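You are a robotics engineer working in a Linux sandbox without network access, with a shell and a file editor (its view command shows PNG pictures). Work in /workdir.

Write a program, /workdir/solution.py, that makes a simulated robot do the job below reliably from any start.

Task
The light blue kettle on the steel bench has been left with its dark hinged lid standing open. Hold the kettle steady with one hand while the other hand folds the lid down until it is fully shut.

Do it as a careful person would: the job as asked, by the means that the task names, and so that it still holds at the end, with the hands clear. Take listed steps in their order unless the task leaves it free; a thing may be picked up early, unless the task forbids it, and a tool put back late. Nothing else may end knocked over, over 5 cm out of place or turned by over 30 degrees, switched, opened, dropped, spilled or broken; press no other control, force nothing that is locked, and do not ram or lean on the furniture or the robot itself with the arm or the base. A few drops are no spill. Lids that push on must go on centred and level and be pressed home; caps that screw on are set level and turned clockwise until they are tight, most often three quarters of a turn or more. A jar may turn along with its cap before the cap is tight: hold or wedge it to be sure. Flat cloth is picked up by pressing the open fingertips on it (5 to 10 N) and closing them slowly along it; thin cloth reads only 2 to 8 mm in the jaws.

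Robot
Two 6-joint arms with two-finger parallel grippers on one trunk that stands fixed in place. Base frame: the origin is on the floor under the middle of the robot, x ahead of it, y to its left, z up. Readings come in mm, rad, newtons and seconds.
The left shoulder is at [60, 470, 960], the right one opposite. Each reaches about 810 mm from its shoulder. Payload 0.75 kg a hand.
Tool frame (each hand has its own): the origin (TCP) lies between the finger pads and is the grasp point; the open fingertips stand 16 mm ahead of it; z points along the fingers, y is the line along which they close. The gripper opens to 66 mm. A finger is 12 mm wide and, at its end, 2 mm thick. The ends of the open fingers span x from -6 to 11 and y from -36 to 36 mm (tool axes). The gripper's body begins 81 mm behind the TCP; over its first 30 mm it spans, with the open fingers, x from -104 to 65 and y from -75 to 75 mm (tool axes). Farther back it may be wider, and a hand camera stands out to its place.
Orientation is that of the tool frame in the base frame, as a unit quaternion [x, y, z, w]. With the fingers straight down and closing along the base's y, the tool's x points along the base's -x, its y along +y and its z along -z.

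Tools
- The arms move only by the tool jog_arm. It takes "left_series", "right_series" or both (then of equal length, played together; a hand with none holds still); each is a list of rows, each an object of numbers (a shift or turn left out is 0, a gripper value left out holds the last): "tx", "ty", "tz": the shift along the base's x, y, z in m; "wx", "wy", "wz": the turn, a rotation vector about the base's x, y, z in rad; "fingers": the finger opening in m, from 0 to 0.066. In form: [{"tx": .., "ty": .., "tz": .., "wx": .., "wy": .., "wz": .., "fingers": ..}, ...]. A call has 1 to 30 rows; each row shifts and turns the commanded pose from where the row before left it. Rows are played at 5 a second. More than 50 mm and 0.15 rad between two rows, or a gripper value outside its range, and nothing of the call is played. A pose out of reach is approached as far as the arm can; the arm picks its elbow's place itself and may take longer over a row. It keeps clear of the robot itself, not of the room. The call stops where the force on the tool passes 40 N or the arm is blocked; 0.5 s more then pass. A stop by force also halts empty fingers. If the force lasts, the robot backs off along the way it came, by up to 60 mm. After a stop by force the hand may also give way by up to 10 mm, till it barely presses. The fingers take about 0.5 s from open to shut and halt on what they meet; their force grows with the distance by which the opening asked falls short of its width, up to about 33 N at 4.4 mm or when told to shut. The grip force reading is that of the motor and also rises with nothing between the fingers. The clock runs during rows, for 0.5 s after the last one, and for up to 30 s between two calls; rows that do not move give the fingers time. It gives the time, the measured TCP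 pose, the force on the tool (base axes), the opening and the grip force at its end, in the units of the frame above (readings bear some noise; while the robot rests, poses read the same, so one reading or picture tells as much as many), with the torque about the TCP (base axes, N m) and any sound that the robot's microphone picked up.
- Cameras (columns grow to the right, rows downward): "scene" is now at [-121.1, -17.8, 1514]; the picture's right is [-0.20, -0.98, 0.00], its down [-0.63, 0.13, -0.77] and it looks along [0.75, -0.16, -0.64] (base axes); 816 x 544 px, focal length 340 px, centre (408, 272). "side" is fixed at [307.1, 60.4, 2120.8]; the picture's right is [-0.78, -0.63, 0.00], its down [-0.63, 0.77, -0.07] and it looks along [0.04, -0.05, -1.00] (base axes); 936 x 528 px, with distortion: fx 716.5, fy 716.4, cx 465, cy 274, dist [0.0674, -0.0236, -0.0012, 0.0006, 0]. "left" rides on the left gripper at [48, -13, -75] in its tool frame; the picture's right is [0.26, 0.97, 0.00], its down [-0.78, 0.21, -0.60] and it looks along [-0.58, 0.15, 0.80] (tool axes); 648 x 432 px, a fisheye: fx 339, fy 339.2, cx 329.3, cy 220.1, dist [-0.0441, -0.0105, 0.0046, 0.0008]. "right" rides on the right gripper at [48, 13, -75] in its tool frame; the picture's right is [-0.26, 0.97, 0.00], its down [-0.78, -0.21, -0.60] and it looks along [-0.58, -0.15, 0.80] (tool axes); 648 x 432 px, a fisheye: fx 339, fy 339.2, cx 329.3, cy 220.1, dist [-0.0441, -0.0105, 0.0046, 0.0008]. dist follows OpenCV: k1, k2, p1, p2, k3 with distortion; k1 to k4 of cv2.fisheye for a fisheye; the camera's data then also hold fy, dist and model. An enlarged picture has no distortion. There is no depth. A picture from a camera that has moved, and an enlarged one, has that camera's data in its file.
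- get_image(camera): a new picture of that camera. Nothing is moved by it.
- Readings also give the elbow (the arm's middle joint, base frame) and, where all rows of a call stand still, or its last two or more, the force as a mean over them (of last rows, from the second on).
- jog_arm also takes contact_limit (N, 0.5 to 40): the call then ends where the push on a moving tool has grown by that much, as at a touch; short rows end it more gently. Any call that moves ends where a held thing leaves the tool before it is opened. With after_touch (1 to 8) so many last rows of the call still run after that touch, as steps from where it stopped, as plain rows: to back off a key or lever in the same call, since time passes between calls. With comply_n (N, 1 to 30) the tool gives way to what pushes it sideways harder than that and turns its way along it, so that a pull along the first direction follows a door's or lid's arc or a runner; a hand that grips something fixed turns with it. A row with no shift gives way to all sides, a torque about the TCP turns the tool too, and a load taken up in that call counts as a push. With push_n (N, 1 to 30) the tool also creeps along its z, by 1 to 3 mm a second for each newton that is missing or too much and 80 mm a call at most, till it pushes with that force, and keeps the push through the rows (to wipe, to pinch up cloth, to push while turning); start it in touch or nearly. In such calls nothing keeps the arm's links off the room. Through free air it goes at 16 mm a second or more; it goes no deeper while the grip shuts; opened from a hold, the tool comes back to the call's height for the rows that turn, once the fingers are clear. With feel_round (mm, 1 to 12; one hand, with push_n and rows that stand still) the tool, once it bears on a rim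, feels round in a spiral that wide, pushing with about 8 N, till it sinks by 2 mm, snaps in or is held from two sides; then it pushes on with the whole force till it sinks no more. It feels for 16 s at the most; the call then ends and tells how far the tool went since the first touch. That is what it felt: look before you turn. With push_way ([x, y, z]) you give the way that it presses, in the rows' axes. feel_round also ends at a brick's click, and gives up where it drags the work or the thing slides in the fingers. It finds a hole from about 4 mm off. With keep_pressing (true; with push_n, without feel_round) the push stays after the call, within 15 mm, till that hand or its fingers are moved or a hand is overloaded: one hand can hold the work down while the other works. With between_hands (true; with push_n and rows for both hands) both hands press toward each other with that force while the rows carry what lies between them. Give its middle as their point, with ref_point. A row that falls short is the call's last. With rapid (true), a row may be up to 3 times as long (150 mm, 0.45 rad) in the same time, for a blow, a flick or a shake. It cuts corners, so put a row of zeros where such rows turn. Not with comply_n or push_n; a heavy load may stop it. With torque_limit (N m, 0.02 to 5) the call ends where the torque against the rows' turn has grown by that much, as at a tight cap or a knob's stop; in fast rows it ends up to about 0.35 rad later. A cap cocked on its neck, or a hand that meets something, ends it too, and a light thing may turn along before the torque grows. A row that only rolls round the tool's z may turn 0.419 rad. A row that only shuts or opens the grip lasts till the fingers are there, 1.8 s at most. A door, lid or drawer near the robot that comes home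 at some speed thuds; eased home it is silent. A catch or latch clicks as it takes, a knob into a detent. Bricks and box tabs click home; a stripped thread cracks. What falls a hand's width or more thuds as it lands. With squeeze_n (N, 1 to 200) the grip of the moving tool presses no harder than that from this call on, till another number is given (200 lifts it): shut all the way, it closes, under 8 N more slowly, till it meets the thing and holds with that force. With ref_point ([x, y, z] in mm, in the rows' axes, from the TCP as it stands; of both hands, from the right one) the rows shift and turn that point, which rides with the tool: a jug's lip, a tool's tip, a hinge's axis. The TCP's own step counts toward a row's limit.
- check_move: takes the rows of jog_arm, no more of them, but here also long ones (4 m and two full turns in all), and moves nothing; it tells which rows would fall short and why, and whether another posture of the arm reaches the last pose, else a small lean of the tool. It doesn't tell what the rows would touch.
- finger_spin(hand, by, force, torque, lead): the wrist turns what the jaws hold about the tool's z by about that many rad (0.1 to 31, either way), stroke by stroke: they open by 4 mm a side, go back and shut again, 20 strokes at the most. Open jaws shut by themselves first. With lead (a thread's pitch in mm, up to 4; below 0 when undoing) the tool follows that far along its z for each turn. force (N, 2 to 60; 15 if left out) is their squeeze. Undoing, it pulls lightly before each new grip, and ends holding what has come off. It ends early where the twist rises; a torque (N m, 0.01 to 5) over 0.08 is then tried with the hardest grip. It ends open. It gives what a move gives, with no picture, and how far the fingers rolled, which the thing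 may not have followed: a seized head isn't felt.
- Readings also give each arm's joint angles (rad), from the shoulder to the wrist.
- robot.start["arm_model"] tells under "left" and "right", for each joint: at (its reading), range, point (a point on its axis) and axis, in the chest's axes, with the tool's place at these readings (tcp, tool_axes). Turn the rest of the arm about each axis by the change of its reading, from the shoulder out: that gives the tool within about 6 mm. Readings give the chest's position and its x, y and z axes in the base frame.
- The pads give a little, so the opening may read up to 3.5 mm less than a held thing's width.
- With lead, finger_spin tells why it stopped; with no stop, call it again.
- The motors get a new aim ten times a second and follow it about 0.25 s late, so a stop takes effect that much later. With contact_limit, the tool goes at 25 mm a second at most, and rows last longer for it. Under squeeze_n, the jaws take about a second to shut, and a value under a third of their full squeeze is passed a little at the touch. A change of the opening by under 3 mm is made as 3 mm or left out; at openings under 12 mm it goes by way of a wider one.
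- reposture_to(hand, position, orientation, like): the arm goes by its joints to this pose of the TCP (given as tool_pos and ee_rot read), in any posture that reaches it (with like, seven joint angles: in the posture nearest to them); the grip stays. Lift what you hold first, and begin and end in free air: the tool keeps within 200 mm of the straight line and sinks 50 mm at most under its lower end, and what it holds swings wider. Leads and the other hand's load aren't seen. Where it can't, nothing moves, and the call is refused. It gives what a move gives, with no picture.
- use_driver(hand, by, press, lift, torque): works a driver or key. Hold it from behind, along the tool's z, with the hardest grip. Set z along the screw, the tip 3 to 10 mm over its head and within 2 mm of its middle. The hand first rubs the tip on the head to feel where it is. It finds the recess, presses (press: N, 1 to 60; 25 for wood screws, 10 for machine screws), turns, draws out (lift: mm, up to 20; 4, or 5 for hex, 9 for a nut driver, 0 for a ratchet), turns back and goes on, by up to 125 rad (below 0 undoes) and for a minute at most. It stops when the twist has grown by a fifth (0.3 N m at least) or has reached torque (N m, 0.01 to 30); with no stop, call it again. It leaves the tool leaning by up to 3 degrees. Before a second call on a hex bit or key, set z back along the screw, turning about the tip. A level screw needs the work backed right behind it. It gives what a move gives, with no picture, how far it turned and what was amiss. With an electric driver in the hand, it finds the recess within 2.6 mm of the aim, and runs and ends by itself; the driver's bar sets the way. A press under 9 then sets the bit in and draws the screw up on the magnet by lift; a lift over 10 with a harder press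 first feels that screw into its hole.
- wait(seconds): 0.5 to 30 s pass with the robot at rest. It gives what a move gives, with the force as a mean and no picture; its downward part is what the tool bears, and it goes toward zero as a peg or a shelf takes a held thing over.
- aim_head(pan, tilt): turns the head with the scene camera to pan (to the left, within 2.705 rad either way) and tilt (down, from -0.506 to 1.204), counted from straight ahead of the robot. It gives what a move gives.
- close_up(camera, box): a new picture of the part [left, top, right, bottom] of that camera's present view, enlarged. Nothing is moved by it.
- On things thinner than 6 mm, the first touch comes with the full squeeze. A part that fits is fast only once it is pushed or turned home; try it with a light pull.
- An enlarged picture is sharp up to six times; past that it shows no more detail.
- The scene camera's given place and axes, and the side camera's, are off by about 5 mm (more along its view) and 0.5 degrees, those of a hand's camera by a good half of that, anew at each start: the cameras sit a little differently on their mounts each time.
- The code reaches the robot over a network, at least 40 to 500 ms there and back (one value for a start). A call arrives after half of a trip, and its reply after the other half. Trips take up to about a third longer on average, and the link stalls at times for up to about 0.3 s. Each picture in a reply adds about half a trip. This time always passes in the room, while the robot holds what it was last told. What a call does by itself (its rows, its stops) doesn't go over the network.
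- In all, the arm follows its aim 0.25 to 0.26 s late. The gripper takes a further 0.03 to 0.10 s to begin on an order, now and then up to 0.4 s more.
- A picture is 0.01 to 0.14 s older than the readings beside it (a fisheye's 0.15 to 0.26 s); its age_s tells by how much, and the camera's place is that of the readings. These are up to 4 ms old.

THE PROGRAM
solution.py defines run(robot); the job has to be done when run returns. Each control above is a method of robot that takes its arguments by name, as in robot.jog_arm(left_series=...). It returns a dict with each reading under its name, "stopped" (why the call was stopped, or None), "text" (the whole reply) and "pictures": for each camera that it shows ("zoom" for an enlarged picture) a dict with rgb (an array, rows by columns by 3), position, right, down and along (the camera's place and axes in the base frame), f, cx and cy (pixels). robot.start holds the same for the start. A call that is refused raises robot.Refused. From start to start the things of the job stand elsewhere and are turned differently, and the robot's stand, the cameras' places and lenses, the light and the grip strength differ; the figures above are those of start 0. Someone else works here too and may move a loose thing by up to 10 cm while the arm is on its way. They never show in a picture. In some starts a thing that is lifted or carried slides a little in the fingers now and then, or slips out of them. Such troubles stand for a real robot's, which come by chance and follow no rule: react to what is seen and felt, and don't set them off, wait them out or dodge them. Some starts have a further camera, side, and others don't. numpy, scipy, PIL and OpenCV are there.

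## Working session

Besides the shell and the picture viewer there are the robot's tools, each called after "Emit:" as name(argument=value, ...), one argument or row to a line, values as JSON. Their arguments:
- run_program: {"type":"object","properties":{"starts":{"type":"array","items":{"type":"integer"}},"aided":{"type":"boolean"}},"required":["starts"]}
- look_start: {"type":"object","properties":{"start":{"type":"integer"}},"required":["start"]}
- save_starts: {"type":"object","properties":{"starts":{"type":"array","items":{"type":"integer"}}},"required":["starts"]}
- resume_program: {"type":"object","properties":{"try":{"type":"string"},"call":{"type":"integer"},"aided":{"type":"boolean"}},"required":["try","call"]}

Start 0 reads:
time_s: 0.0
left_tool_pos: [300.2, 469.6, 1158.4]
left_ee_rot: [-0.002, 1.0, 0.0, -0.003]
left_wrist_force: [0.5, 0.6, 0.0]
left_torque: [0.02, 0.02, 0.02]
left_grip_width: 65.9
left_grasp_force: 0.0
left_joint angles: [0.0, -0.337, 0.0, 1.585, 0.0, 1.901, 0.003]
left_elbow: [17.1, 470.1, 1263.0]
right_tool_pos: [300.5, -470.5, 1158.3]
right_ee_rot: [-0.002, 1.0, -0.001, -0.003]
right_wrist_force: [-0.4, 0.0, -0.8]
right_torque: [0.03, -0.04, -0.03]
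right_grip_width: 65.9
right_grasp_force: 0.1
right_joint angles: [0.0, -0.335, 0.0, 1.583, -0.002, 1.902, -0.003]
right_elbow: [18.2, -470.0, 1263.0]
chest position: [-0.1, -0.2, 960.0]
chest axes: [[1.0, 0.0, 0.0], [0.0, 1.0, 0.0], [0.0, 0.0, 1.0]]
head pan, tilt: [-0.206, 0.698]
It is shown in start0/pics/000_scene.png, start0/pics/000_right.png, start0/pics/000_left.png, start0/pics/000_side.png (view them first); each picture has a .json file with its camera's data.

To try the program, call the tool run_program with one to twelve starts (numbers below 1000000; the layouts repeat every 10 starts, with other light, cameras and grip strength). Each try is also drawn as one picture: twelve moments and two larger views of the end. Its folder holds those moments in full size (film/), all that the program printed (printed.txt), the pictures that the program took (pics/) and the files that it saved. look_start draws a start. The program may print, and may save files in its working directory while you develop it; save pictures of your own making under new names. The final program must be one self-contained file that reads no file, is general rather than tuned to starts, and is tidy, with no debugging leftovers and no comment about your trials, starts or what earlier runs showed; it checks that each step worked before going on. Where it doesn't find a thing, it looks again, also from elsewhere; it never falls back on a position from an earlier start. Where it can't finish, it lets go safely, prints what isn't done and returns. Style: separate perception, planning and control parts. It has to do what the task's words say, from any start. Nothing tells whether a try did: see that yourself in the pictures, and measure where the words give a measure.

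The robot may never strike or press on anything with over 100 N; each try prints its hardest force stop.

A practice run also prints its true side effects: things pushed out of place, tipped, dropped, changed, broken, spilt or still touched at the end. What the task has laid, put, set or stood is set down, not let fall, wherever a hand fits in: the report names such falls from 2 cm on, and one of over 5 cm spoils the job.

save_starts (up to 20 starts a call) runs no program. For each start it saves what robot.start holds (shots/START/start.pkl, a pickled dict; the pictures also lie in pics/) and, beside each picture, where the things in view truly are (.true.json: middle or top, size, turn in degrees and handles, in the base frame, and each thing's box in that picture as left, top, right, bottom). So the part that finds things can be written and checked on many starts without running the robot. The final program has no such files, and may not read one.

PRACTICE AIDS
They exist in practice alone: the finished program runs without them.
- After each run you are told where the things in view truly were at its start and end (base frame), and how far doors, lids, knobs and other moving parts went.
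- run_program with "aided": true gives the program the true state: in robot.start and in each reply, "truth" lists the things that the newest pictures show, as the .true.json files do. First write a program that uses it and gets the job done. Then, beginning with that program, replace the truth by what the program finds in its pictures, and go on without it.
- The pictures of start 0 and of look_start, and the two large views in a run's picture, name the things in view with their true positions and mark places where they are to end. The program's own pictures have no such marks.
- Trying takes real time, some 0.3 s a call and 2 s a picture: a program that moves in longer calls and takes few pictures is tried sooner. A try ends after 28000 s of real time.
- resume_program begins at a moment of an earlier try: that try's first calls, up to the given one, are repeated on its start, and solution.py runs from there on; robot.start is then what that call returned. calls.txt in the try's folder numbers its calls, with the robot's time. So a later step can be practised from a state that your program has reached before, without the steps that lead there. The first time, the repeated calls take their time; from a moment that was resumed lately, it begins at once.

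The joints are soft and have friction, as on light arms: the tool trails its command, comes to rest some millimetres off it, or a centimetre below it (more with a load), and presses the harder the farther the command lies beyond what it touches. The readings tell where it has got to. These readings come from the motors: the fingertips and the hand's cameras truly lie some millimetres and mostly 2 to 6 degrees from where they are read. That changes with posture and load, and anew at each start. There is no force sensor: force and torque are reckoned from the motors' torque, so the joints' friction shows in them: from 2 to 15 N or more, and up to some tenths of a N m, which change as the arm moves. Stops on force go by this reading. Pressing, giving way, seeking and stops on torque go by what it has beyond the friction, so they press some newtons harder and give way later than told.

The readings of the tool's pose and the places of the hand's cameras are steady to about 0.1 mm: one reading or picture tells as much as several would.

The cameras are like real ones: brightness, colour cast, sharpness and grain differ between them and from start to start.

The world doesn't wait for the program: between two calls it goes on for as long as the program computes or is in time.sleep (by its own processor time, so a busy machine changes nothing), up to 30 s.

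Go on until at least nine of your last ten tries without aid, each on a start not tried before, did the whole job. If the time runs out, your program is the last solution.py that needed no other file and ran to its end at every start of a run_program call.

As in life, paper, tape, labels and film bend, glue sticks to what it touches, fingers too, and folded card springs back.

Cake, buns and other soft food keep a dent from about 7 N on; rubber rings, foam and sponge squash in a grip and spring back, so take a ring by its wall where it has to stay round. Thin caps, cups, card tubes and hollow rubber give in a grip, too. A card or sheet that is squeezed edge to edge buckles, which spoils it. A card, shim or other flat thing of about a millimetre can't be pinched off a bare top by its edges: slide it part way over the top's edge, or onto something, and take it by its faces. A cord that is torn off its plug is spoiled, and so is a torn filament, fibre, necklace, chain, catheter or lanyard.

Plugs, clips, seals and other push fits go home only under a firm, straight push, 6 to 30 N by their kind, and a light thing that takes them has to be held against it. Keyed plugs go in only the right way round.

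```bash
cd /workdir; ls -laR . | head -50; cat start0/pics/*.json; nproc; python3 -V; python3 -c "import cv2, scipy, numpy; print(cv2.__version__, scipy.__version__, numpy.__version__)"; pip list 2>/dev/null
```

```text
.:
total 16
drwxr-xr-x  4 agent agent 4096 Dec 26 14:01 .
drwxr-xr-x 22 root  root  4096 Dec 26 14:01 ..
drwxr-xr-x  2 agent agent 4096 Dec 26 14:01 pics
drwxr-xr-x  3 agent agent 4096 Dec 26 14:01 start0

./pics:
total 8
drwxr-xr-x 2 agent agent 4096 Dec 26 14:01 .
drwxr-xr-x 4 agent agent 4096 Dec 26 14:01 ..

./start0:
total 12
drwxr-xr-x 3 agent agent 4096 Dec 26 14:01 .
drwxr-xr-x 4 agent agent 4096 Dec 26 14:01 ..
drwxr-xr-x 2 agent agent 4096 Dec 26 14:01 pics

./start0/pics:
total 1844
drwxr-xr-x 2 agent agent   4096 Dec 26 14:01 .
drwxr-xr-x 3 agent agent   4096 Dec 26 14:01 ..
-rw-r--r-- 1 agent agent    271 Jan  1  1970 000_left.json
-rw-r--r-- 1 agent agent 302450 Jan  1  1970 000_left.png
-rw-r--r-- 1 agent agent    276 Jan  1  1970 000_right.json
-rw-r--r-- 1 agent agent 320997 Jan  1  1970 000_right.png
-rw-r--r-- 1 agent agent    196 Jan  1  1970 000_scene.json
-rw-r--r-- 1 agent agent 647479 Jan  1  1970 000_scene.png
-rw-r--r-- 1 agent agent    273 Jan  1  1970 000_side.json
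-rw-r--r-- 1 agent agent 585598 Jan  1  1970 000_side.png
{"position": [252.8, 455.9, 1233.4], "right": [-0.2595, 0.9657, 0.0011], "down": [0.7787, 0.2087, 0.5917], "along": [0.5711, 0.1544, -0.8062], "f": 339.0, "cx": 329.3, "cy": 220.1, "fy": 339.2, "dist": [-0.0441, -0.0105, 0.0046, 0.0008], "model": "fisheye", "age_s": 0.2}{"position": [252.0, -457.3, 1233.2], "right": [0.2529, 0.9675, -0.0043], "down": [0.7815, -0.2017, 0.5904], "along": [0.5703, -0.1526, -0.8071], "f": 339.0, "cx": 329.3, "cy": 220.1, "fy": 339.2, "dist": [-0.0441, -0.0105, 0.0046, 0.0008], "model": "fisheye", "age_s": 0.247}{"position": [-121.1, -17.8, 1514.0], "right": [-0.2039, -0.979, 0.0], "down": [-0.6293, 0.1311, -0.766], "along": [0.7499, -0.1562, -0.6428], "f": 339.9, "cx": 408.0, "cy": 272.0, "age_s": 0.026}{"position": [307.1, 60.4, 2120.8], "right": [-0.7754, -0.6315, 0.0], "down": [-0.63, 0.7736, -0.0683], "along": [0.0431, -0.0529, -0.9977], "f": 716.5, "cx": 465.0, "cy": 274.0, "fy": 716.4, "dist": [0.0674, -0.0236, -0.0012, 0.0006, 0], "model": "radial", "age_s": 0.037}2
Python 3.13.15
4.12.0 1.16.1 2.3.5
```

View /workdir/start0/pics/000_scene.png

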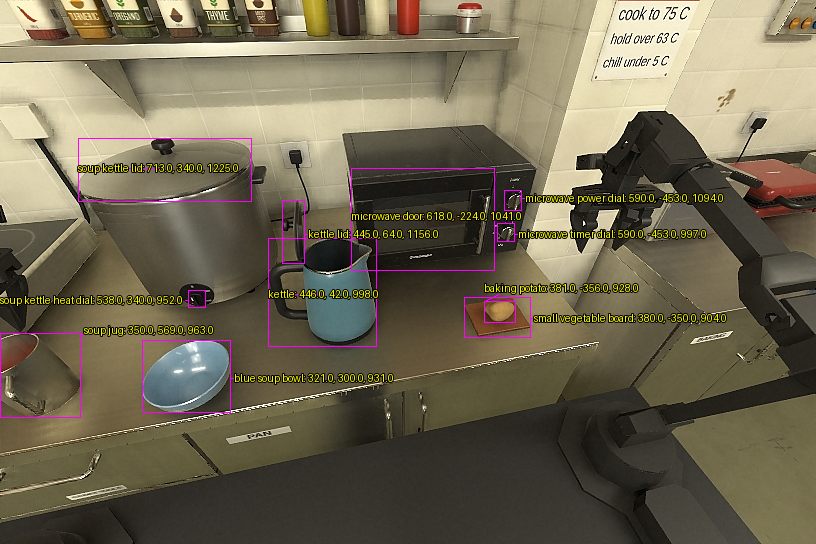

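View /workdir/start0/pics/000_side.png

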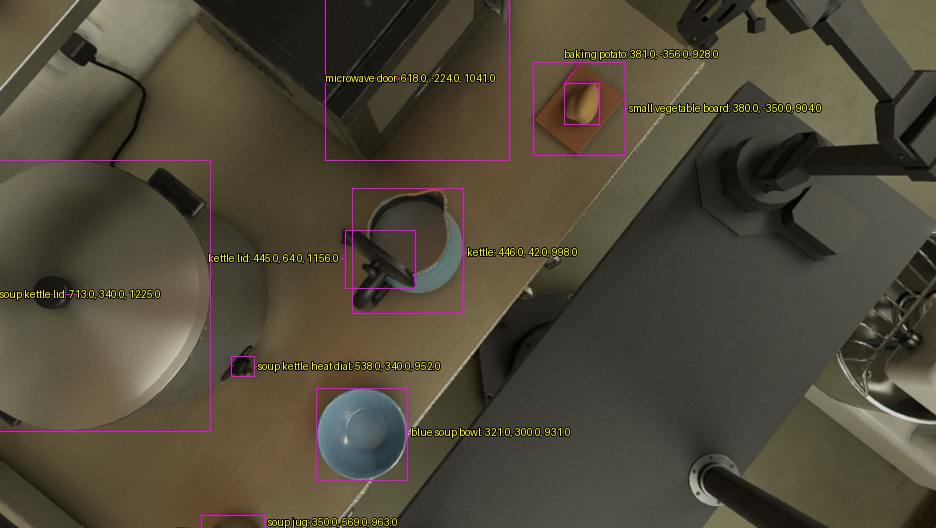

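View /workdir/start0/pics/000_left.png

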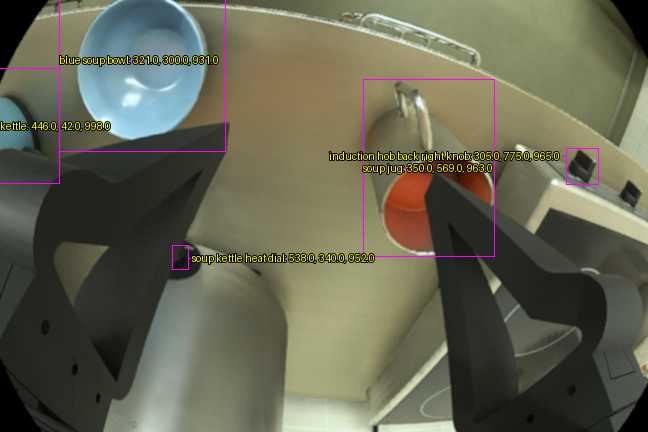

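View /workdir/start0/pics/000_right.png

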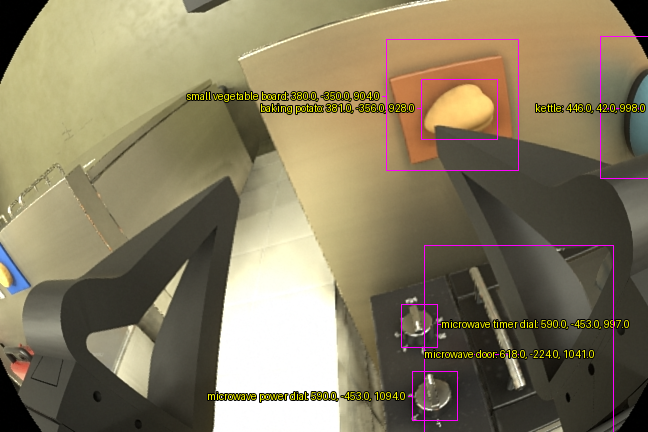

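Emit:
save_starts(
  starts=[0,1,2,3,4,5,6,7,8,9,10,11,12,13,14,15,16,17,18,19],
)

```text
shots/0: start.pkl, pics/000_scene.true.json, pics/000_right.true.json, pics/000_left.true.json, pics/000_side.true.json
shots/1: start.pkl, pics/000_scene.true.json, pics/000_right.true.json, pics/000_left.true.json, pics/000_side.true.json
shots/2: start.pkl, pics/000_scene.true.json, pics/000_right.true.json, pics/000_left.true.json, pics/000_side.true.json
shots/3: start.pkl, pics/000_scene.true.json, pics/000_right.true.json, pics/000_left.true.json, pics/000_side.true.json
shots/4: start.pkl, pics/000_scene.true.json, pics/000_right.true.json, pics/000_left.true.json, pics/000_side.true.json
shots/5: start.pkl, pics/000_scene.true.json, pics/000_right.true.json, pics/000_left.true.json, pics/000_side.true.json
shots/6: start.pkl, pics/000_scene.true.json, pics/000_right.true.json, pics/000_left.true.json, pics/000_side.true.json
shots/7: start.pkl, pics/000_scene.true.json, pics/000_right.true.json, pics/000_left.true.json, pics/000_side.true.json
shots/8: start.pkl, pics/000_scene.true.json, pics/000_right.true.json, pics/000_left.true.json, pics/000_side.true.json
shots/9: start.pkl, pics/000_scene.true.json, pics/000_right.true.json, pics/000_left.true.json, pics/000_side.true.json
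shots/10: start.pkl, pics/000_scene.true.json, pics/000_right.true.json, pics/000_left.true.json, pics/000_side.true.json
shots/11: start.pkl, pics/000_scene.true.json, pics/000_right.true.json, pics/000_left.true.json, pics/000_side.true.json
shots/12: start.pkl, pics/000_scene.true.json, pics/000_right.true.json, pics/000_left.true.json, pics/000_side.true.json
shots/13: start.pkl, pics/000_scene.true.json, pics/000_right.true.json, pics/000_left.true.json, pics/000_side.true.json
shots/14: start.pkl, pics/000_scene.true.json, pics/000_right.true.json, pics/000_left.true.json, pics/000_side.true.json
shots/15: start.pkl, pics/000_scene.true.json, pics/000_right.true.json, pics/000_left.true.json, pics/000_side.true.json
shots/16: start.pkl, pics/000_scene.true.json, pics/000_right.true.json, pics/000_left.true.json, pics/000_side.true.json
shots/17: start.pkl, pics/000_scene.true.json, pics/000_right.true.json, pics/000_left.true.json, pics/000_side.true.json
shots/18: start.pkl, pics/000_scene.true.json, pics/000_right.true.json, pics/000_left.true.json, pics/000_side.true.json
shots/19: start.pkl, pics/000_scene.true.json, pics/000_right.true.json, pics/000_left.true.json, pics/000_side.true.json
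```

```bash
cd /workdir; ls shots/0 shots/0/pics; cat shots/0/pics/000_scene.true.json; python3 -c "
import pickle
d=pickle.load(open('shots/0/start.pkl','rb'))
for k,v in d.items():
    if k=='pictures':
        for c,p in v.items(): print(c,{a:(b if a!='rgb' else b.shape) for a,b in p.items()})
    else: print(k,':',v)
"
```

```text
shots/0:
pics
start.pkl

shots/0/pics:
000_left.json
000_left.png
000_left.true.json
000_right.json
000_right.png
000_right.true.json
000_scene.json
000_scene.png
000_scene.true.json
000_side.json
000_side.png
000_side.true.json
{"time_s": 0.0, "things": [{"name": "kettle", "centre": [446.0, 42.0, 998.0], "size": [219.0, 156.0, 196.0], "yaw": 91.0, "tilt": 0, "foot_top_z": [900.0, 1096.0], "handles": [[444.0, 136.0, 1013.0]], "box": [268, 238, 376, 346]}, {"name": "kettle lid", "centre": [445.0, 64.0, 1156.0], "handles": [[445.0, 85.0, 1176.0]], "moves": "turns", "axis": [-1.0, -0.02, 0.0], "pivot": [446.0, 72.0, 1099.0], "now": 82.0, "shut_open": [0.0, 82.0], "box": [282, 200, 304, 263]}, {"name": "soup jug", "centre": [350.0, 569.0, 963.0], "size": [142.0, 92.0, 125.0], "yaw": -150.0, "tilt": 0, "foot_top_z": [900.0, 1025.0], "box": [0, 333, 80, 417]}, {"name": "baking potato", "centre": [381.0, -356.0, 928.0], "size": [77.0, 56.0, 46.0], "yaw": -70.0, "tilt": 16, "foot_top_z": [894.0, 963.0], "box": [484, 301, 515, 322]}, {"name": "blue soup bowl", "centre": [321.0, 300.0, 931.0], "size": [144.0, 137.0, 63.0], "yaw": -90.0, "tilt": 0, "foot_top_z": [900.0, 963.0], "box": [142, 340, 230, 412]}, {"name": "small vegetable board", "centre": [380.0, -350.0, 904.0], "size": [130.0, 100.0, 8.0], "yaw": -90.0, "tilt": 0, "foot_top_z": [900.0, 908.0], "box": [464, 297, 530, 337]}, {"name": "microwave power dial", "centre": [590.0, -453.0, 1094.0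], "handles": [[590.0, -453.0, 1094.0]], "moves": "turns", "axis": [1.0, 0.0, 0.0], "pivot": [604.0, -453.0, 1094.0], "now": 180.0, "shut_open": [0.0, 180.0], "box": [504, 190, 521, 210]}, {"name": "microwave timer dial", "centre": [590.0, -453.0, 997.0], "handles": [[590.0, -453.0, 997.0]], "moves": "turns", "axis": [1.0, 0.0, 0.0], "pivot": [604.0, -453.0, 997.0], "now": 0.0, "shut_open": [0.0, 300.0], "box": [497, 223, 514, 241]}, {"name": "soup kettle heat dial", "centre": [538.0, 340.0, 952.0], "handles": [[539.0, 340.0, 952.0]], "moves": "turns", "axis": [-1.0, 0.0, 0.0], "pivot": [548.0, 340.0, 952.0], "now": 210.0, "shut_open": [210.0, 0.0], "box": [188, 290, 205, 307]}, {"name": "induction hob back right knob", "centre": [305.0, 775.0, 965.0], "handles": [[296.0, 775.0, 965.0]], "moves": "turns", "axis": [1.0, 0.0, 0.0], "pivot": [318.0, 775.0, 965.0], "now": 0.0, "shut_open": [0.0, 170.0]}, {"name": "microwave door", "centre": [618.0, -224.0, 1041.0], "handles": [[566.0, -369.0, 1041.0]], "moves": "turns", "axis": [0.0, 0.0, -1.0], "pivot": [604.0, -52.0, 1035.0], "now": 0.0, "shut_open": [0.0, 100.0], "box": [351, 168, 494, 270]}, {"name": "soup kettle lid", "centre": [713.0, 340.0, 1225.0], "size": [330.0, 324.0, 63.0], "yaw": -90.0, "tilt": 0, "foot_top_z": [1193.0, 1256.0], "handles": [[713.0, 340.0, 1248.0]], "box": [78, 138, 251, 201]}]}stopped : None
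text : time_s: 0.0
left_tool_pos: [300.2, 469.6, 1158.4]
left_ee_rot: [-0.002, 1.0, 0.0, -0.003]
left_wrist_force: [0.5, 0.6, 0.0]
left_torque: [0.02, 0.02, 0.02]
left_grip_width: 65.9
left_grasp_force: 0.0
left_joint angles: [0.0, -0.337, 0.0, 1.585, 0.0, 1.901, 0.003]
left_elbow: [17.1, 470.1, 1263.0]
right_tool_pos: [300.5, -470.5, 1158.3]
right_ee_rot: [-0.002, 1.0, -0.001, -0.003]
right_wrist_force: [-0.4, 0.0, -0.8]
right_torque: [0.03, -0.04, -0.03]
right_grip_width: 65.9
right_grasp_force: 0.1
right_joint angles: [0.0, -0.335, 0.0, 1.583, -0.002, 1.902, -0.003]
right_elbow: [18.2, -470.0, 1263.0]
chest position: [-0.1, -0.2, 960.0]
chest axes: [[1.0, 0.0, 0.0], [0.0, 1.0, 0.0], [0.0, 0.0, 1.0]]
head pan, tilt: [-0.206, 0.698]
time_s : 0.0
left_tool_pos : [300.2, 469.6, 1158.4]
left_ee_rot : [-0.002, 1.0, 0.0, -0.003]
left_wrist_force : [0.5, 0.6, 0.0]
left_torque : [0.02, 0.02, 0.02]
left_grip_width : 65.9
left_grasp_force : 0.0
left_joint angles : [0.0, -0.337, 0.0, 1.585, 0.0, 1.901, 0.003]
left_elbow : [17.1, 470.1, 1263.0]
right_tool_pos : [300.5, -470.5, 1158.3]
right_ee_rot : [-0.002, 1.0, -0.001, -0.003]
right_wrist_force : [-0.4, 0.0, -0.8]
right_torque : [0.03, -0.04, -0.03]
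right_grip_width : 65.9
right_grasp_force : 0.1
right_joint angles : [0.0, -0.335, 0.0, 1.583, -0.002, 1.902, -0.003]
right_elbow : [18.2, -470.0, 1263.0]
chest position : [-0.1, -0.2, 960.0]
chest axes : [[1.0, 0.0, 0.0], [0.0, 1.0, 0.0], [0.0, 0.0, 1.0]]
head pan, tilt : [-0.206, 0.698]
scene {'position': array([-121.1,  -17.8, 1514. ]), 'right': array([-0.2039, -0.979 ,  0.    ]), 'down': array([-0.6293,  0.1311, -0.766 ]), 'along': array([ 0.7499, -0.1562, -0.6428]), 'f': 339.9, 'cx': 408.0, 'cy': 272.0, 'age_s': 0.026, 'rgb': (544, 816, 3)}
right {'position': array([ 252. , -457.3, 1233.2]), 'right': array([ 0.2529,  0.9675, -0.0043]), 'down': array([ 0.7815, -0.2017,  0.5904]), 'along': array([ 0.5703, -0.1526, -0.8071]), 'f': 339.0, 'cx': 329.3, 'cy': 220.1, 'fy': 339.2, 'dist': array([-0.0441, -0.0105,  0.0046,  0.0008]), 'model': 'fisheye', 'age_s': 0.247, 'rgb': (432, 648, 3)}
left {'position': array([ 252.8,  455.9, 1233.4]), 'right': array([-0.2595,  0.9657,  0.0011]), 'down': array([0.7787, 0.2087, 0.5917]), 'along': array([ 0.5711,  0.1544, -0.8062]), 'f': 339.0, 'cx': 329.3, 'cy': 220.1, 'fy': 339.2, 'dist': array([-0.0441, -0.0105,  0.0046,  0.0008]), 'model': 'fisheye', 'age_s': 0.2, 'rgb': (432, 648, 3)}
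side {'position': array([ 307.1,   60.4, 2120.8]), 'right': array([-0.7754, -0.6315,  0.    ]), 'down': array([-0.63  ,  0.7736, -0.0683]), 'along': array([ 0.0431, -0.0529, -0.9977]), 'f': 716.5, 'cx': 465.0, 'cy': 274.0, 'fy': 716.4, 'dist': array([ 0.0674, -0.0236, -0.0012,  0.0006,  0.    ]), 'model': 'radial', 'age_s': 0.037, 'rgb': (528, 936, 3)}
arm_model : {'left': {'at': [0.00017, -0.33702, 0.0, 1.58441, 0.0007, 1.90066, 0.00297], 'range': [[-3.05433, 3.05433], [-1.81514, 1.22173], [0.0, 0.0], [0.03491, 3.10669], [-3.05433, 3.05433], [-1.8326, 2.19911], [-3.05433, 3.05433]], 'point': [[60.0, 470.0, -48.1], [60.0, 470.0, 0.0], [60.0, 470.0, 0.0], [17.0, 470.0, 302.8], [206.6, 470.0, 366.4], [301.4, 469.9, 398.1], [300.8, 469.9, 293.4]], 'axis': [[0.0, 0.0, -1.0], [0.0002, 1.0, 0.0], [0.0, 0.0, 0.0], [0.0002, 1.0, 0.0], [-0.9482, 0.0002, -0.3178], [0.0004, 1.0, -0.0006], [0.0065, 0.0006, 1.0]], 'slides': [False, False, False, False, False, False, False], 'tcp': [300.2, 469.8, 198.4], 'tool_axes': [[-1.0, -0.0033, 0.0057], [-0.0033, 1.0, -0.0006], [-0.0057, -0.0006, -1.0]]}, 'right': {'at': [0.00017, -0.3351, 0.0, 1.58371, -0.00244, 1.90154, -0.00436], 'range': [[-3.05433, 3.05433], [-1.81514, 1.22173], [0.0, 0.0], [0.03491, 3.10669], [-3.05433, 3.05433], [-1.8326, 2.19911], [-3.05433, 3.05433]], 'point': [[60.0, -470.0, -48.0], [60.0, -470.0, 0.0], [60.0, -470.0, 0.0], [17.6, -470.0, 302.9], [207.3, -470.0, 366.2], [302.1, -469.9, 397.9], [301.2, -470.2, 293.2]], 'axis': [[0.0, 0.0, 1.0], [-0.0002, 1.0, 0.0], [0.0, 0.0, 0.0], [-0.0002, 1.0, 0.0], [0.9485, 0.0002, 0.3167], [0.0005, 1.0, -0.0023], [-0.0085, -0.0023, -1.0]], 'slides': [False, False, False, False, False, False, False], 'tcp': [300.5, -470.4, 198.2], 'tool_axes': [[-1.0, -0.003, 0.0077], [-0.003, 1.0,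 -0.0023], [-0.0077, -0.0023, -1.0]]}}
```

```bash
cd /workdir; python3 -c "
import pickle,json
for s in range(20):
    d=pickle.load(open(f'shots/{s}/start.pkl','rb'))
    t=json.load(open(f'shots/{s}/pics/000_scene.true.json'))
    print(s, list(d['pictures']), d['left_tool_pos'], d['right_tool_pos'], d['pictures']['scene']['position'], d['pictures']['scene']['f'], d.get('head pan, tilt'))
    tt = t if isinstance(t,list) else t.get('things',t)
    for x in tt:
        if x['name'] in('kettle','kettle lid'): print('    ',x)
"
```

```text
0 ['scene', 'right', 'left', 'side'] [300.2, 469.6, 1158.4] [300.5, -470.5, 1158.3] [-121.1  -17.8 1514. ] 339.9 [-0.206, 0.698]
     {'name': 'kettle', 'centre': [446.0, 42.0, 998.0], 'size': [219.0, 156.0, 196.0], 'yaw': 91.0, 'tilt': 0, 'foot_top_z': [900.0, 1096.0], 'handles': [[444.0, 136.0, 1013.0]], 'box': [268, 238, 376, 346]}
     {'name': 'kettle lid', 'centre': [445.0, 64.0, 1156.0], 'handles': [[445.0, 85.0, 1176.0]], 'moves': 'turns', 'axis': [-1.0, -0.02, 0.0], 'pivot': [446.0, 72.0, 1099.0], 'now': 82.0, 'shut_open': [0.0, 82.0], 'box': [282, 200, 304, 263]}
1 ['scene', 'right', 'left', 'side'] [300.7, 470.5, 1158.3] [300.3, -470.7, 1158.2] [-117.8  -12.6 1519.4] 358.8 [-0.14, 0.637]
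     {'name': 'kettle', 'centre': [389.0, -72.0, 998.0], 'size': [219.0, 156.0, 196.0], 'yaw': -124.0, 'tilt': 0, 'foot_top_z': [900.0, 1096.0], 'handles': [[336.0, -149.0, 1013.0]], 'box': [352, 263, 456, 382]}
     {'name': 'kettle lid', 'centre': [377.0, -90.0, 1156.0], 'handles': [[365.0, -107.0, 1176.0]], 'moves': 'turns', 'axis': [0.82, -0.57, 0.0], 'pivot': [372.0, -97.0, 1099.0], 'now': 82.0, 'shut_open': [0.0, 82.0], 'box': [397, 228, 433, 296]}
2 ['scene', 'right', 'left', 'side'] [300.5, 470.3, 1158.3] [300.4, -469.8, 1158.6] [-123.2  -11.8 1508. ] 361.3 [-0.14, 0.768]
     {'name': 'kettle', 'centre': [466.0, -15.0, 998.0], 'size': [219.0, 156.0, 196.0], 'yaw': -180.0, 'tilt': 0, 'foot_top_z': [900.0, 1096.0], 'handles': [[372.0, -15.0, 1013.0]], 'box': [338, 211, 407, 310]}
     {'name': 'kettle lid', 'centre': [444.0, -16.0, 1156.0], 'handles': [[423.0, -15.0, 1176.0]], 'moves': 'turns', 'axis': [0.0, -1.0, 0.0], 'pivot': [435.0, -15.0, 1099.0], 'now': 82.0, 'shut_open': [0.0, 82.0], 'box': [333, 174, 400, 232]}
3 ['scene', 'right', 'left', 'side'] [299.7, 470.0, 1158.1] [300.5, -470.3, 1158.1] [-124.3  -10.1 1505.6] 372.9 [-0.122, 0.798]
     {'name': 'kettle', 'centre': [389.0, -25.0, 998.0], 'size': [219.0, 156.0, 196.0], 'yaw': -130.0, 'tilt': 0, 'foot_top_z': [900.0, 1096.0], 'handles': [[329.0, -97.0, 1013.0]], 'box': [325, 200, 427, 321]}
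     {'name': 'kettle lid', 'centre': [375.0, -42.0, 1156.0], 'handles': [[361.0, -58.0, 1176.0]], 'moves': 'turns', 'axis': [0.77, -0.64, 0.0], 'pivot': [369.0, -48.0, 1099.0], 'now': 82.0, 'shut_open': [0.0, 82.0], 'box': [359, 163, 406, 237]}
4 ['scene', 'right', 'left', 'side'] [300.5, 470.4, 1158.2] [300.4, -470.3, 1158.1] [-122.7    6.9 1507.7] 325.8 [0.082, 0.771]
     {'name': 'kettle', 'centre': [413.0, -84.0, 998.0], 'size': [219.0, 156.0, 196.0], 'yaw': -135.0, 'tilt': 0, 'foot_top_z': [900.0, 1096.0], 'handles': [[347.0, -151.0, 1013.0]], 'box': [424, 210, 515, 315]}
     {'name': 'kettle lid', 'centre': [398.0, -100.0, 1156.0], 'handles': [[383.0, -115.0, 1176.0]], 'moves': 'turns', 'axis': [0.71, -0.7, 0.0], 'pivot': [392.0, -106.0, 1099.0], 'now': 82.0, 'shut_open': [0.0, 82.0], 'box': [468, 183, 511, 245]}
5 ['scene', 'right', 'left', 'side'] [300.4, 470.2, 1158.4] [300.7, -469.6, 1158.5] [-127.6   10.3 1500.4] 414.9 [0.129, 0.86]
     {'name': 'kettle', 'centre': [367.0, -22.0, 998.0], 'size': [219.0, 156.0, 196.0], 'yaw': -137.0, 'tilt': 0, 'foot_top_z': [900.0, 1096.0], 'handles': [[299.0, -86.0, 1013.0]], 'box': [404, 171, 514, 311]}
     {'name': 'kettle lid', 'centre': [352.0, -37.0, 1156.0], 'handles': [[336.0, -51.0, 1176.0]], 'moves': 'turns', 'axis': [0.69, -0.73, 0.0], 'pivot': [345.0, -42.0, 1099.0], 'now': 82.0, 'shut_open': [0.0, 82.0], 'box': [450, 141, 515, 223]}
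6 ['scene', 'right', 'left', 'side'] [300.3, 470.0, 1158.1] [300.3, -469.7, 1158.1] [-122.   -21.1 1513.7] 379.1 [-0.244, 0.702]
     {'name': 'kettle', 'centre': [506.0, 8.0, 998.0], 'size': [219.0, 156.0, 196.0], 'yaw': 148.0, 'tilt': 0, 'foot_top_z': [900.0, 1096.0], 'handles': [[427.0, 58.0, 1013.0]], 'box': [285, 203, 366, 320]}
     {'name': 'kettle lid', 'centre': [487.0, 19.0, 1156.0], 'handles': [[470.0, 31.0, 1176.0]], 'moves': 'turns', 'axis': [-0.52, -0.85, 0.0], 'pivot': [481.0, 24.0, 1099.0], 'now': 82.0, 'shut_open': [0.0, 82.0], 'box': [271, 182, 331, 242]}
7 ['scene', 'right', 'left', 'side'] [300.0, 470.7, 1157.9] [300.5, -469.7, 1158.5] [-122.6    9.8 1508.7] 364.9 [0.115, 0.761]
     {'name': 'kettle', 'centre': [506.0, -54.0, 998.0], 'size': [219.0, 156.0, 196.0], 'yaw': 34.0, 'tilt': 0, 'foot_top_z': [900.0, 1096.0], 'handles': [[583.0, -2.0, 1013.0]], 'box': [438, 199, 515, 314]}
     {'name': 'kettle lid', 'centre': [524.0, -42.0, 1156.0], 'handles': [[542.0, -30.0, 1176.0]], 'moves': 'turns', 'axis': [-0.56, 0.83, 0.0], 'pivot': [531.0, -37.0, 1099.0], 'now': 82.0, 'shut_open': [0.0, 82.0], 'box': [446, 155, 499, 207]}
8 ['scene', 'right', 'left', 'side'] [300.5, 469.9, 1158.4] [300.8, -469.6, 1158.0] [-124.5    5.7 1504.6] 407.5 [0.07, 0.808]
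     {'name': 'kettle', 'centre': [460.0, -61.0, 998.0], 'size': [219.0, 156.0, 196.0], 'yaw': 164.0, 'tilt': 0, 'foot_top_z': [900.0, 1096.0], 'handles': [[370.0, -36.0, 1013.0]], 'box': [424, 180, 508, 292]}
     {'name': 'kettle lid', 'centre': [439.0, -56.0, 1156.0], 'handles': [[418.0, -50.0, 1176.0]], 'moves': 'turns', 'axis': [-0.27, -0.96, 0.0], 'pivot': [431.0, -53.0, 1099.0], 'now': 82.0, 'shut_open': [0.0, 82.0], 'box': [433, 133, 510, 205]}
9 ['scene', 'right', 'left', 'side'] [300.6, 469.8, 1157.6] [300.5, -470.4, 1158.4] [-124.8    7.5 1504.2] 323.4 [0.091, 0.812]
     {'name': 'kettle', 'centre': [375.0, 2.0, 998.0], 'size': [219.0, 156.0, 196.0], 'yaw': 169.0, 'tilt': 0, 'foot_top_z': [900.0, 1096.0], 'handles': [[283.0, 21.0, 1013.0]], 'box': [399, 217, 465, 311]}
     {'name': 'kettle lid', 'centre': [354.0, 6.0, 1156.0], 'handles': [[333.0, 11.0, 1176.0]], 'moves': 'turns', 'axis': [-0.2, -0.98, 0.0], 'pivot': [346.0, 8.0, 1099.0], 'now': 82.0, 'shut_open': [0.0, 82.0], 'box': [401, 183, 464, 240]}
10 ['scene', 'right', 'left', 'side'] [300.1, 469.8, 1158.4] [300.4, -470.5, 1158.3] [-120.1   -2.9 1512.2] 324.0 [-0.033, 0.717]
     {'name': 'kettle', 'centre': [446.0, 42.0, 998.0], 'size': [219.0, 156.0, 196.0], 'yaw': 91.0, 'tilt': 0, 'foot_top_z': [900.0, 1096.0], 'handles': [[444.0, 136.0, 1013.0]], 'box': [335, 226, 433, 328]}
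     {'name': 'kettle lid', 'centre': [445.0, 64.0, 1156.0], 'handles': [[445.0, 85.0, 1176.0]], 'moves': 'turns', 'axis': [-1.0, -0.02, 0.0], 'pivot': [446.0, 72.0, 1099.0], 'now': 82.0, 'shut_open': [0.0, 82.0], 'box': [354, 188, 374, 247]}
11 ['scene', 'right', 'left', 'side'] [300.6, 470.4, 1158.4] [300.4, -470.7, 1158.3] [-1.2990e+02 -1.4000e+00  1.4964e+03] 306.5 [-0.019, 0.911]
     {'name': 'kettle', 'centre': [389.0, -72.0, 998.0], 'size': [219.0, 156.0, 196.0], 'yaw': -124.0, 'tilt': 0, 'foot_top_z': [900.0, 1096.0], 'handles': [[336.0, -149.0, 1013.0]], 'box': [388, 172, 477, 275]}
     {'name': 'kettle lid', 'centre': [377.0, -90.0, 1156.0], 'handles': [[365.0, -107.0, 1176.0]], 'moves': 'turns', 'axis': [0.82, -0.57, 0.0], 'pivot': [372.0, -97.0, 1099.0], 'now': 82.0, 'shut_open': [0.0, 82.0], 'box': [430, 137, 463, 203]}
12 ['scene', 'right', 'left', 'side'] [300.6, 469.9, 1158.4] [300.4, -469.8, 1158.5] [-1.202e+02 -1.400e+00  1.512e+03] 401.4 [-0.016, 0.721]
     {'name': 'kettle', 'centre': [466.0, -15.0, 998.0], 'size': [219.0, 156.0, 196.0], 'yaw': -180.0, 'tilt': 0, 'foot_top_z': [900.0, 1096.0], 'handles': [[372.0, -15.0, 1013.0]], 'box': [373, 218, 447, 325]}
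     {'name': 'kettle lid', 'centre': [444.0, -16.0, 1156.0], 'handles': [[423.0, -15.0, 1176.0]], 'moves': 'turns', 'axis': [0.0, -1.0, 0.0], 'pivot': [435.0, -15.0, 1099.0], 'now': 82.0, 'shut_open': [0.0, 82.0], 'box': [375, 179, 446, 239]}
13 ['scene', 'right', 'left', 'side'] [299.7, 469.9, 1158.2] [300.3, -470.4, 1158.1] [-123.7    9.4 1506.4] 328.1 [0.112, 0.785]
     {'name': 'kettle', 'centre': [389.0, -25.0, 998.0], 'size': [219.0, 156.0, 196.0], 'yaw': -130.0, 'tilt': 0, 'foot_top_z': [900.0, 1096.0], 'handles': [[329.0, -97.0, 1013.0]], 'box': [404, 213, 495, 320]}
     {'name': 'kettle lid', 'centre': [375.0, -42.0, 1156.0], 'handles': [[361.0, -58.0, 1176.0]], 'moves': 'turns', 'axis': [0.77, -0.64, 0.0], 'pivot': [369.0, -48.0, 1099.0], 'now': 82.0, 'shut_open': [0.0, 82.0], 'box': [446, 185, 489, 249]}
14 ['scene', 'right', 'left', 'side'] [300.5, 470.3, 1158.3] [300.4, -470.5, 1157.9] [-123.8  -32.9 1518.1] 361.7 [-0.375, 0.653]
     {'name': 'kettle', 'centre': [413.0, -84.0, 998.0], 'size': [219.0, 156.0, 196.0], 'yaw': -135.0, 'tilt': 0, 'foot_top_z': [900.0, 1096.0], 'handles': [[347.0, -151.0, 1013.0]], 'box': [277, 265, 382, 381]}
     {'name': 'kettle lid', 'centre': [398.0, -100.0, 1156.0], 'handles': [[383.0, -115.0, 1176.0]], 'moves': 'turns', 'axis': [0.71, -0.7, 0.0], 'pivot': [392.0, -106.0, 1099.0], 'now': 82.0, 'shut_open': [0.0, 82.0], 'box': [310, 229, 353, 296]}
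15 ['scene', 'right', 'left', 'side'] [300.4, 470.1, 1158.6] [300.6, -469.4, 1158.7] [-125.3   -8.7 1503.8] 305.2 [-0.106, 0.819]
     {'name': 'kettle', 'centre': [367.0, -22.0, 998.0], 'size': [219.0, 156.0, 196.0], 'yaw': -137.0, 'tilt': 0, 'foot_top_z': [900.0, 1096.0], 'handles': [[299.0, -86.0, 1013.0]], 'box': [345, 211, 424, 311]}
     {'name': 'kettle lid', 'centre': [352.0, -37.0, 1156.0], 'handles': [[336.0, -51.0, 1176.0]], 'moves': 'turns', 'axis': [0.69, -0.73, 0.0], 'pivot': [345.0, -42.0, 1099.0], 'now': 82.0, 'shut_open': [0.0, 82.0], 'box': [367, 182, 412, 243]}
16 ['scene', 'right', 'left', 'side'] [300.2, 469.9, 1158.0] [300.2, -469.6, 1158.3] [-1.1870e+02 -9.0000e-01  1.5153e+03] 387.6 [-0.01, 0.682]
     {'name': 'kettle', 'centre': [506.0, 8.0, 998.0], 'size': [219.0, 156.0, 196.0], 'yaw': 148.0, 'tilt': 0, 'foot_top_z': [900.0, 1096.0], 'handles': [[427.0, 58.0, 1013.0]], 'box': [369, 215, 444, 329]}
     {'name': 'kettle lid', 'centre': [487.0, 19.0, 1156.0], 'handles': [[470.0, 31.0, 1176.0]], 'moves': 'turns', 'axis': [-0.52, -0.85, 0.0], 'pivot': [481.0, 24.0, 1099.0], 'now': 82.0, 'shut_open': [0.0, 82.0], 'box': [366, 189, 422, 251]}
17 ['scene', 'right', 'left', 'side'] [300.4, 470.6, 1157.9] [300.7, -469.8, 1158.5] [-123.7  -30.6 1516.4] 355.2 [-0.353, 0.672]
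     {'name': 'kettle', 'centre': [506.0, -54.0, 998.0], 'size': [219.0, 156.0, 196.0], 'yaw': 34.0, 'tilt': 0, 'foot_top_z': [900.0, 1096.0], 'handles': [[583.0, -2.0, 1013.0]], 'box': [284, 236, 370, 344]}
     {'name': 'kettle lid', 'centre': [524.0, -42.0, 1156.0], 'handles': [[542.0, -30.0, 1176.0]], 'moves': 'turns', 'axis': [-0.56, 0.83, 0.0], 'pivot': [531.0, -37.0, 1099.0], 'now': 82.0, 'shut_open': [0.0, 82.0], 'box': [277, 191, 324, 246]}
18 ['scene', 'right', 'left', 'side'] [300.6, 469.8, 1158.3] [300.6, -469.5, 1157.8] [-124.4   -7.9 1505. ] 408.5 [-0.096, 0.805]
     {'name': 'kettle', 'centre': [460.0, -61.0, 998.0], 'size': [219.0, 156.0, 196.0], 'yaw': 164.0, 'tilt': 0, 'foot_top_z': [900.0, 1096.0], 'handles': [[370.0, -36.0, 1013.0]], 'box': [372, 180, 448, 296]}
     {'name': 'kettle lid', 'centre': [439.0, -56.0, 1156.0], 'handles': [[418.0, -50.0, 1176.0]], 'moves': 'turns', 'axis': [-0.27, -0.96, 0.0], 'pivot': [431.0, -53.0, 1099.0], 'now': 82.0, 'shut_open': [0.0, 82.0], 'box': [368, 141, 442, 208]}
19 ['scene', 'right', 'left', 'side'] [300.7, 469.8, 1157.5] [300.4, -470.4, 1158.5] [-131.8  -19.5 1497.2] 416.8 [-0.253, 0.901]
     {'name': 'kettle', 'centre': [375.0, 2.0, 998.0], 'size': [219.0, 156.0, 196.0], 'yaw': 169.0, 'tilt': 0, 'foot_top_z': [900.0, 1096.0], 'handles': [[283.0, 21.0, 1013.0]], 'box': [274, 156, 373, 296]}
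     {'name': 'kettle lid', 'centre': [354.0, 6.0, 1156.0], 'handles': [[333.0, 11.0, 1176.0]], 'moves': 'turns', 'axis': [-0.2, -0.98, 0.0], 'pivot': [346.0, 8.0, 1099.0], 'now': 82.0, 'shut_open': [0.0, 82.0], 'box': [252, 124, 344, 199]}
```

```bash
cd /workdir; mkdir -p my; cat > my/montage.py <<'E'
import pickle,json,cv2,numpy as np
for cam in ('scene','side'):
    tiles=[]
    for s in range(20):
        d=pickle.load(open(f'shots/{s}/start.pkl','rb'))
        t=json.load(open(f'shots/{s}/pics/000_{cam}.true.json'))['things']
        bs=[x['box'] for x in t if x['name'] in('kettle','kettle lid') and 'box' in x]
        b=np.array(bs); l,tp,r,bt=b[:,0].min(),b[:,1].min(),b[:,2].max(),b[:,3].max()
        cx,cy=(l+r)//2,(tp+bt)//2; h=100
        im=cv2.copyMakeBorder(d['pictures'][cam]['rgb'],h,h,h,h,0)
        tl=cv2.resize(im[cy:cy+2*h,cx:cx+2*h],(380,380),interpolation=cv2.INTER_CUBIC)
        cv2.putText(tl,str(s),(5,20),0,0.7,(255,255,0),2)
        tiles.append(tl)
    M=np.vstack([np.hstack(tiles[i*5:i*5+5]) for i in range(4)])
    cv2.imwrite(f'my/m_{cam}.png',M[...,::-1])
tiles=[cv2.resize(pickle.load(open(f'shots/{s}/start.pkl','rb'))['pictures']['scene']['rgb'],(612,408)) for s in range(1,10)]
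cv2.imwrite('my/m_full.png',np.vstack([np.hstack(tiles[i*3:i*3+3]) for i in range(3)])[...,::-1])
E
python3 my/montage.py
```

```text
(no output)
```

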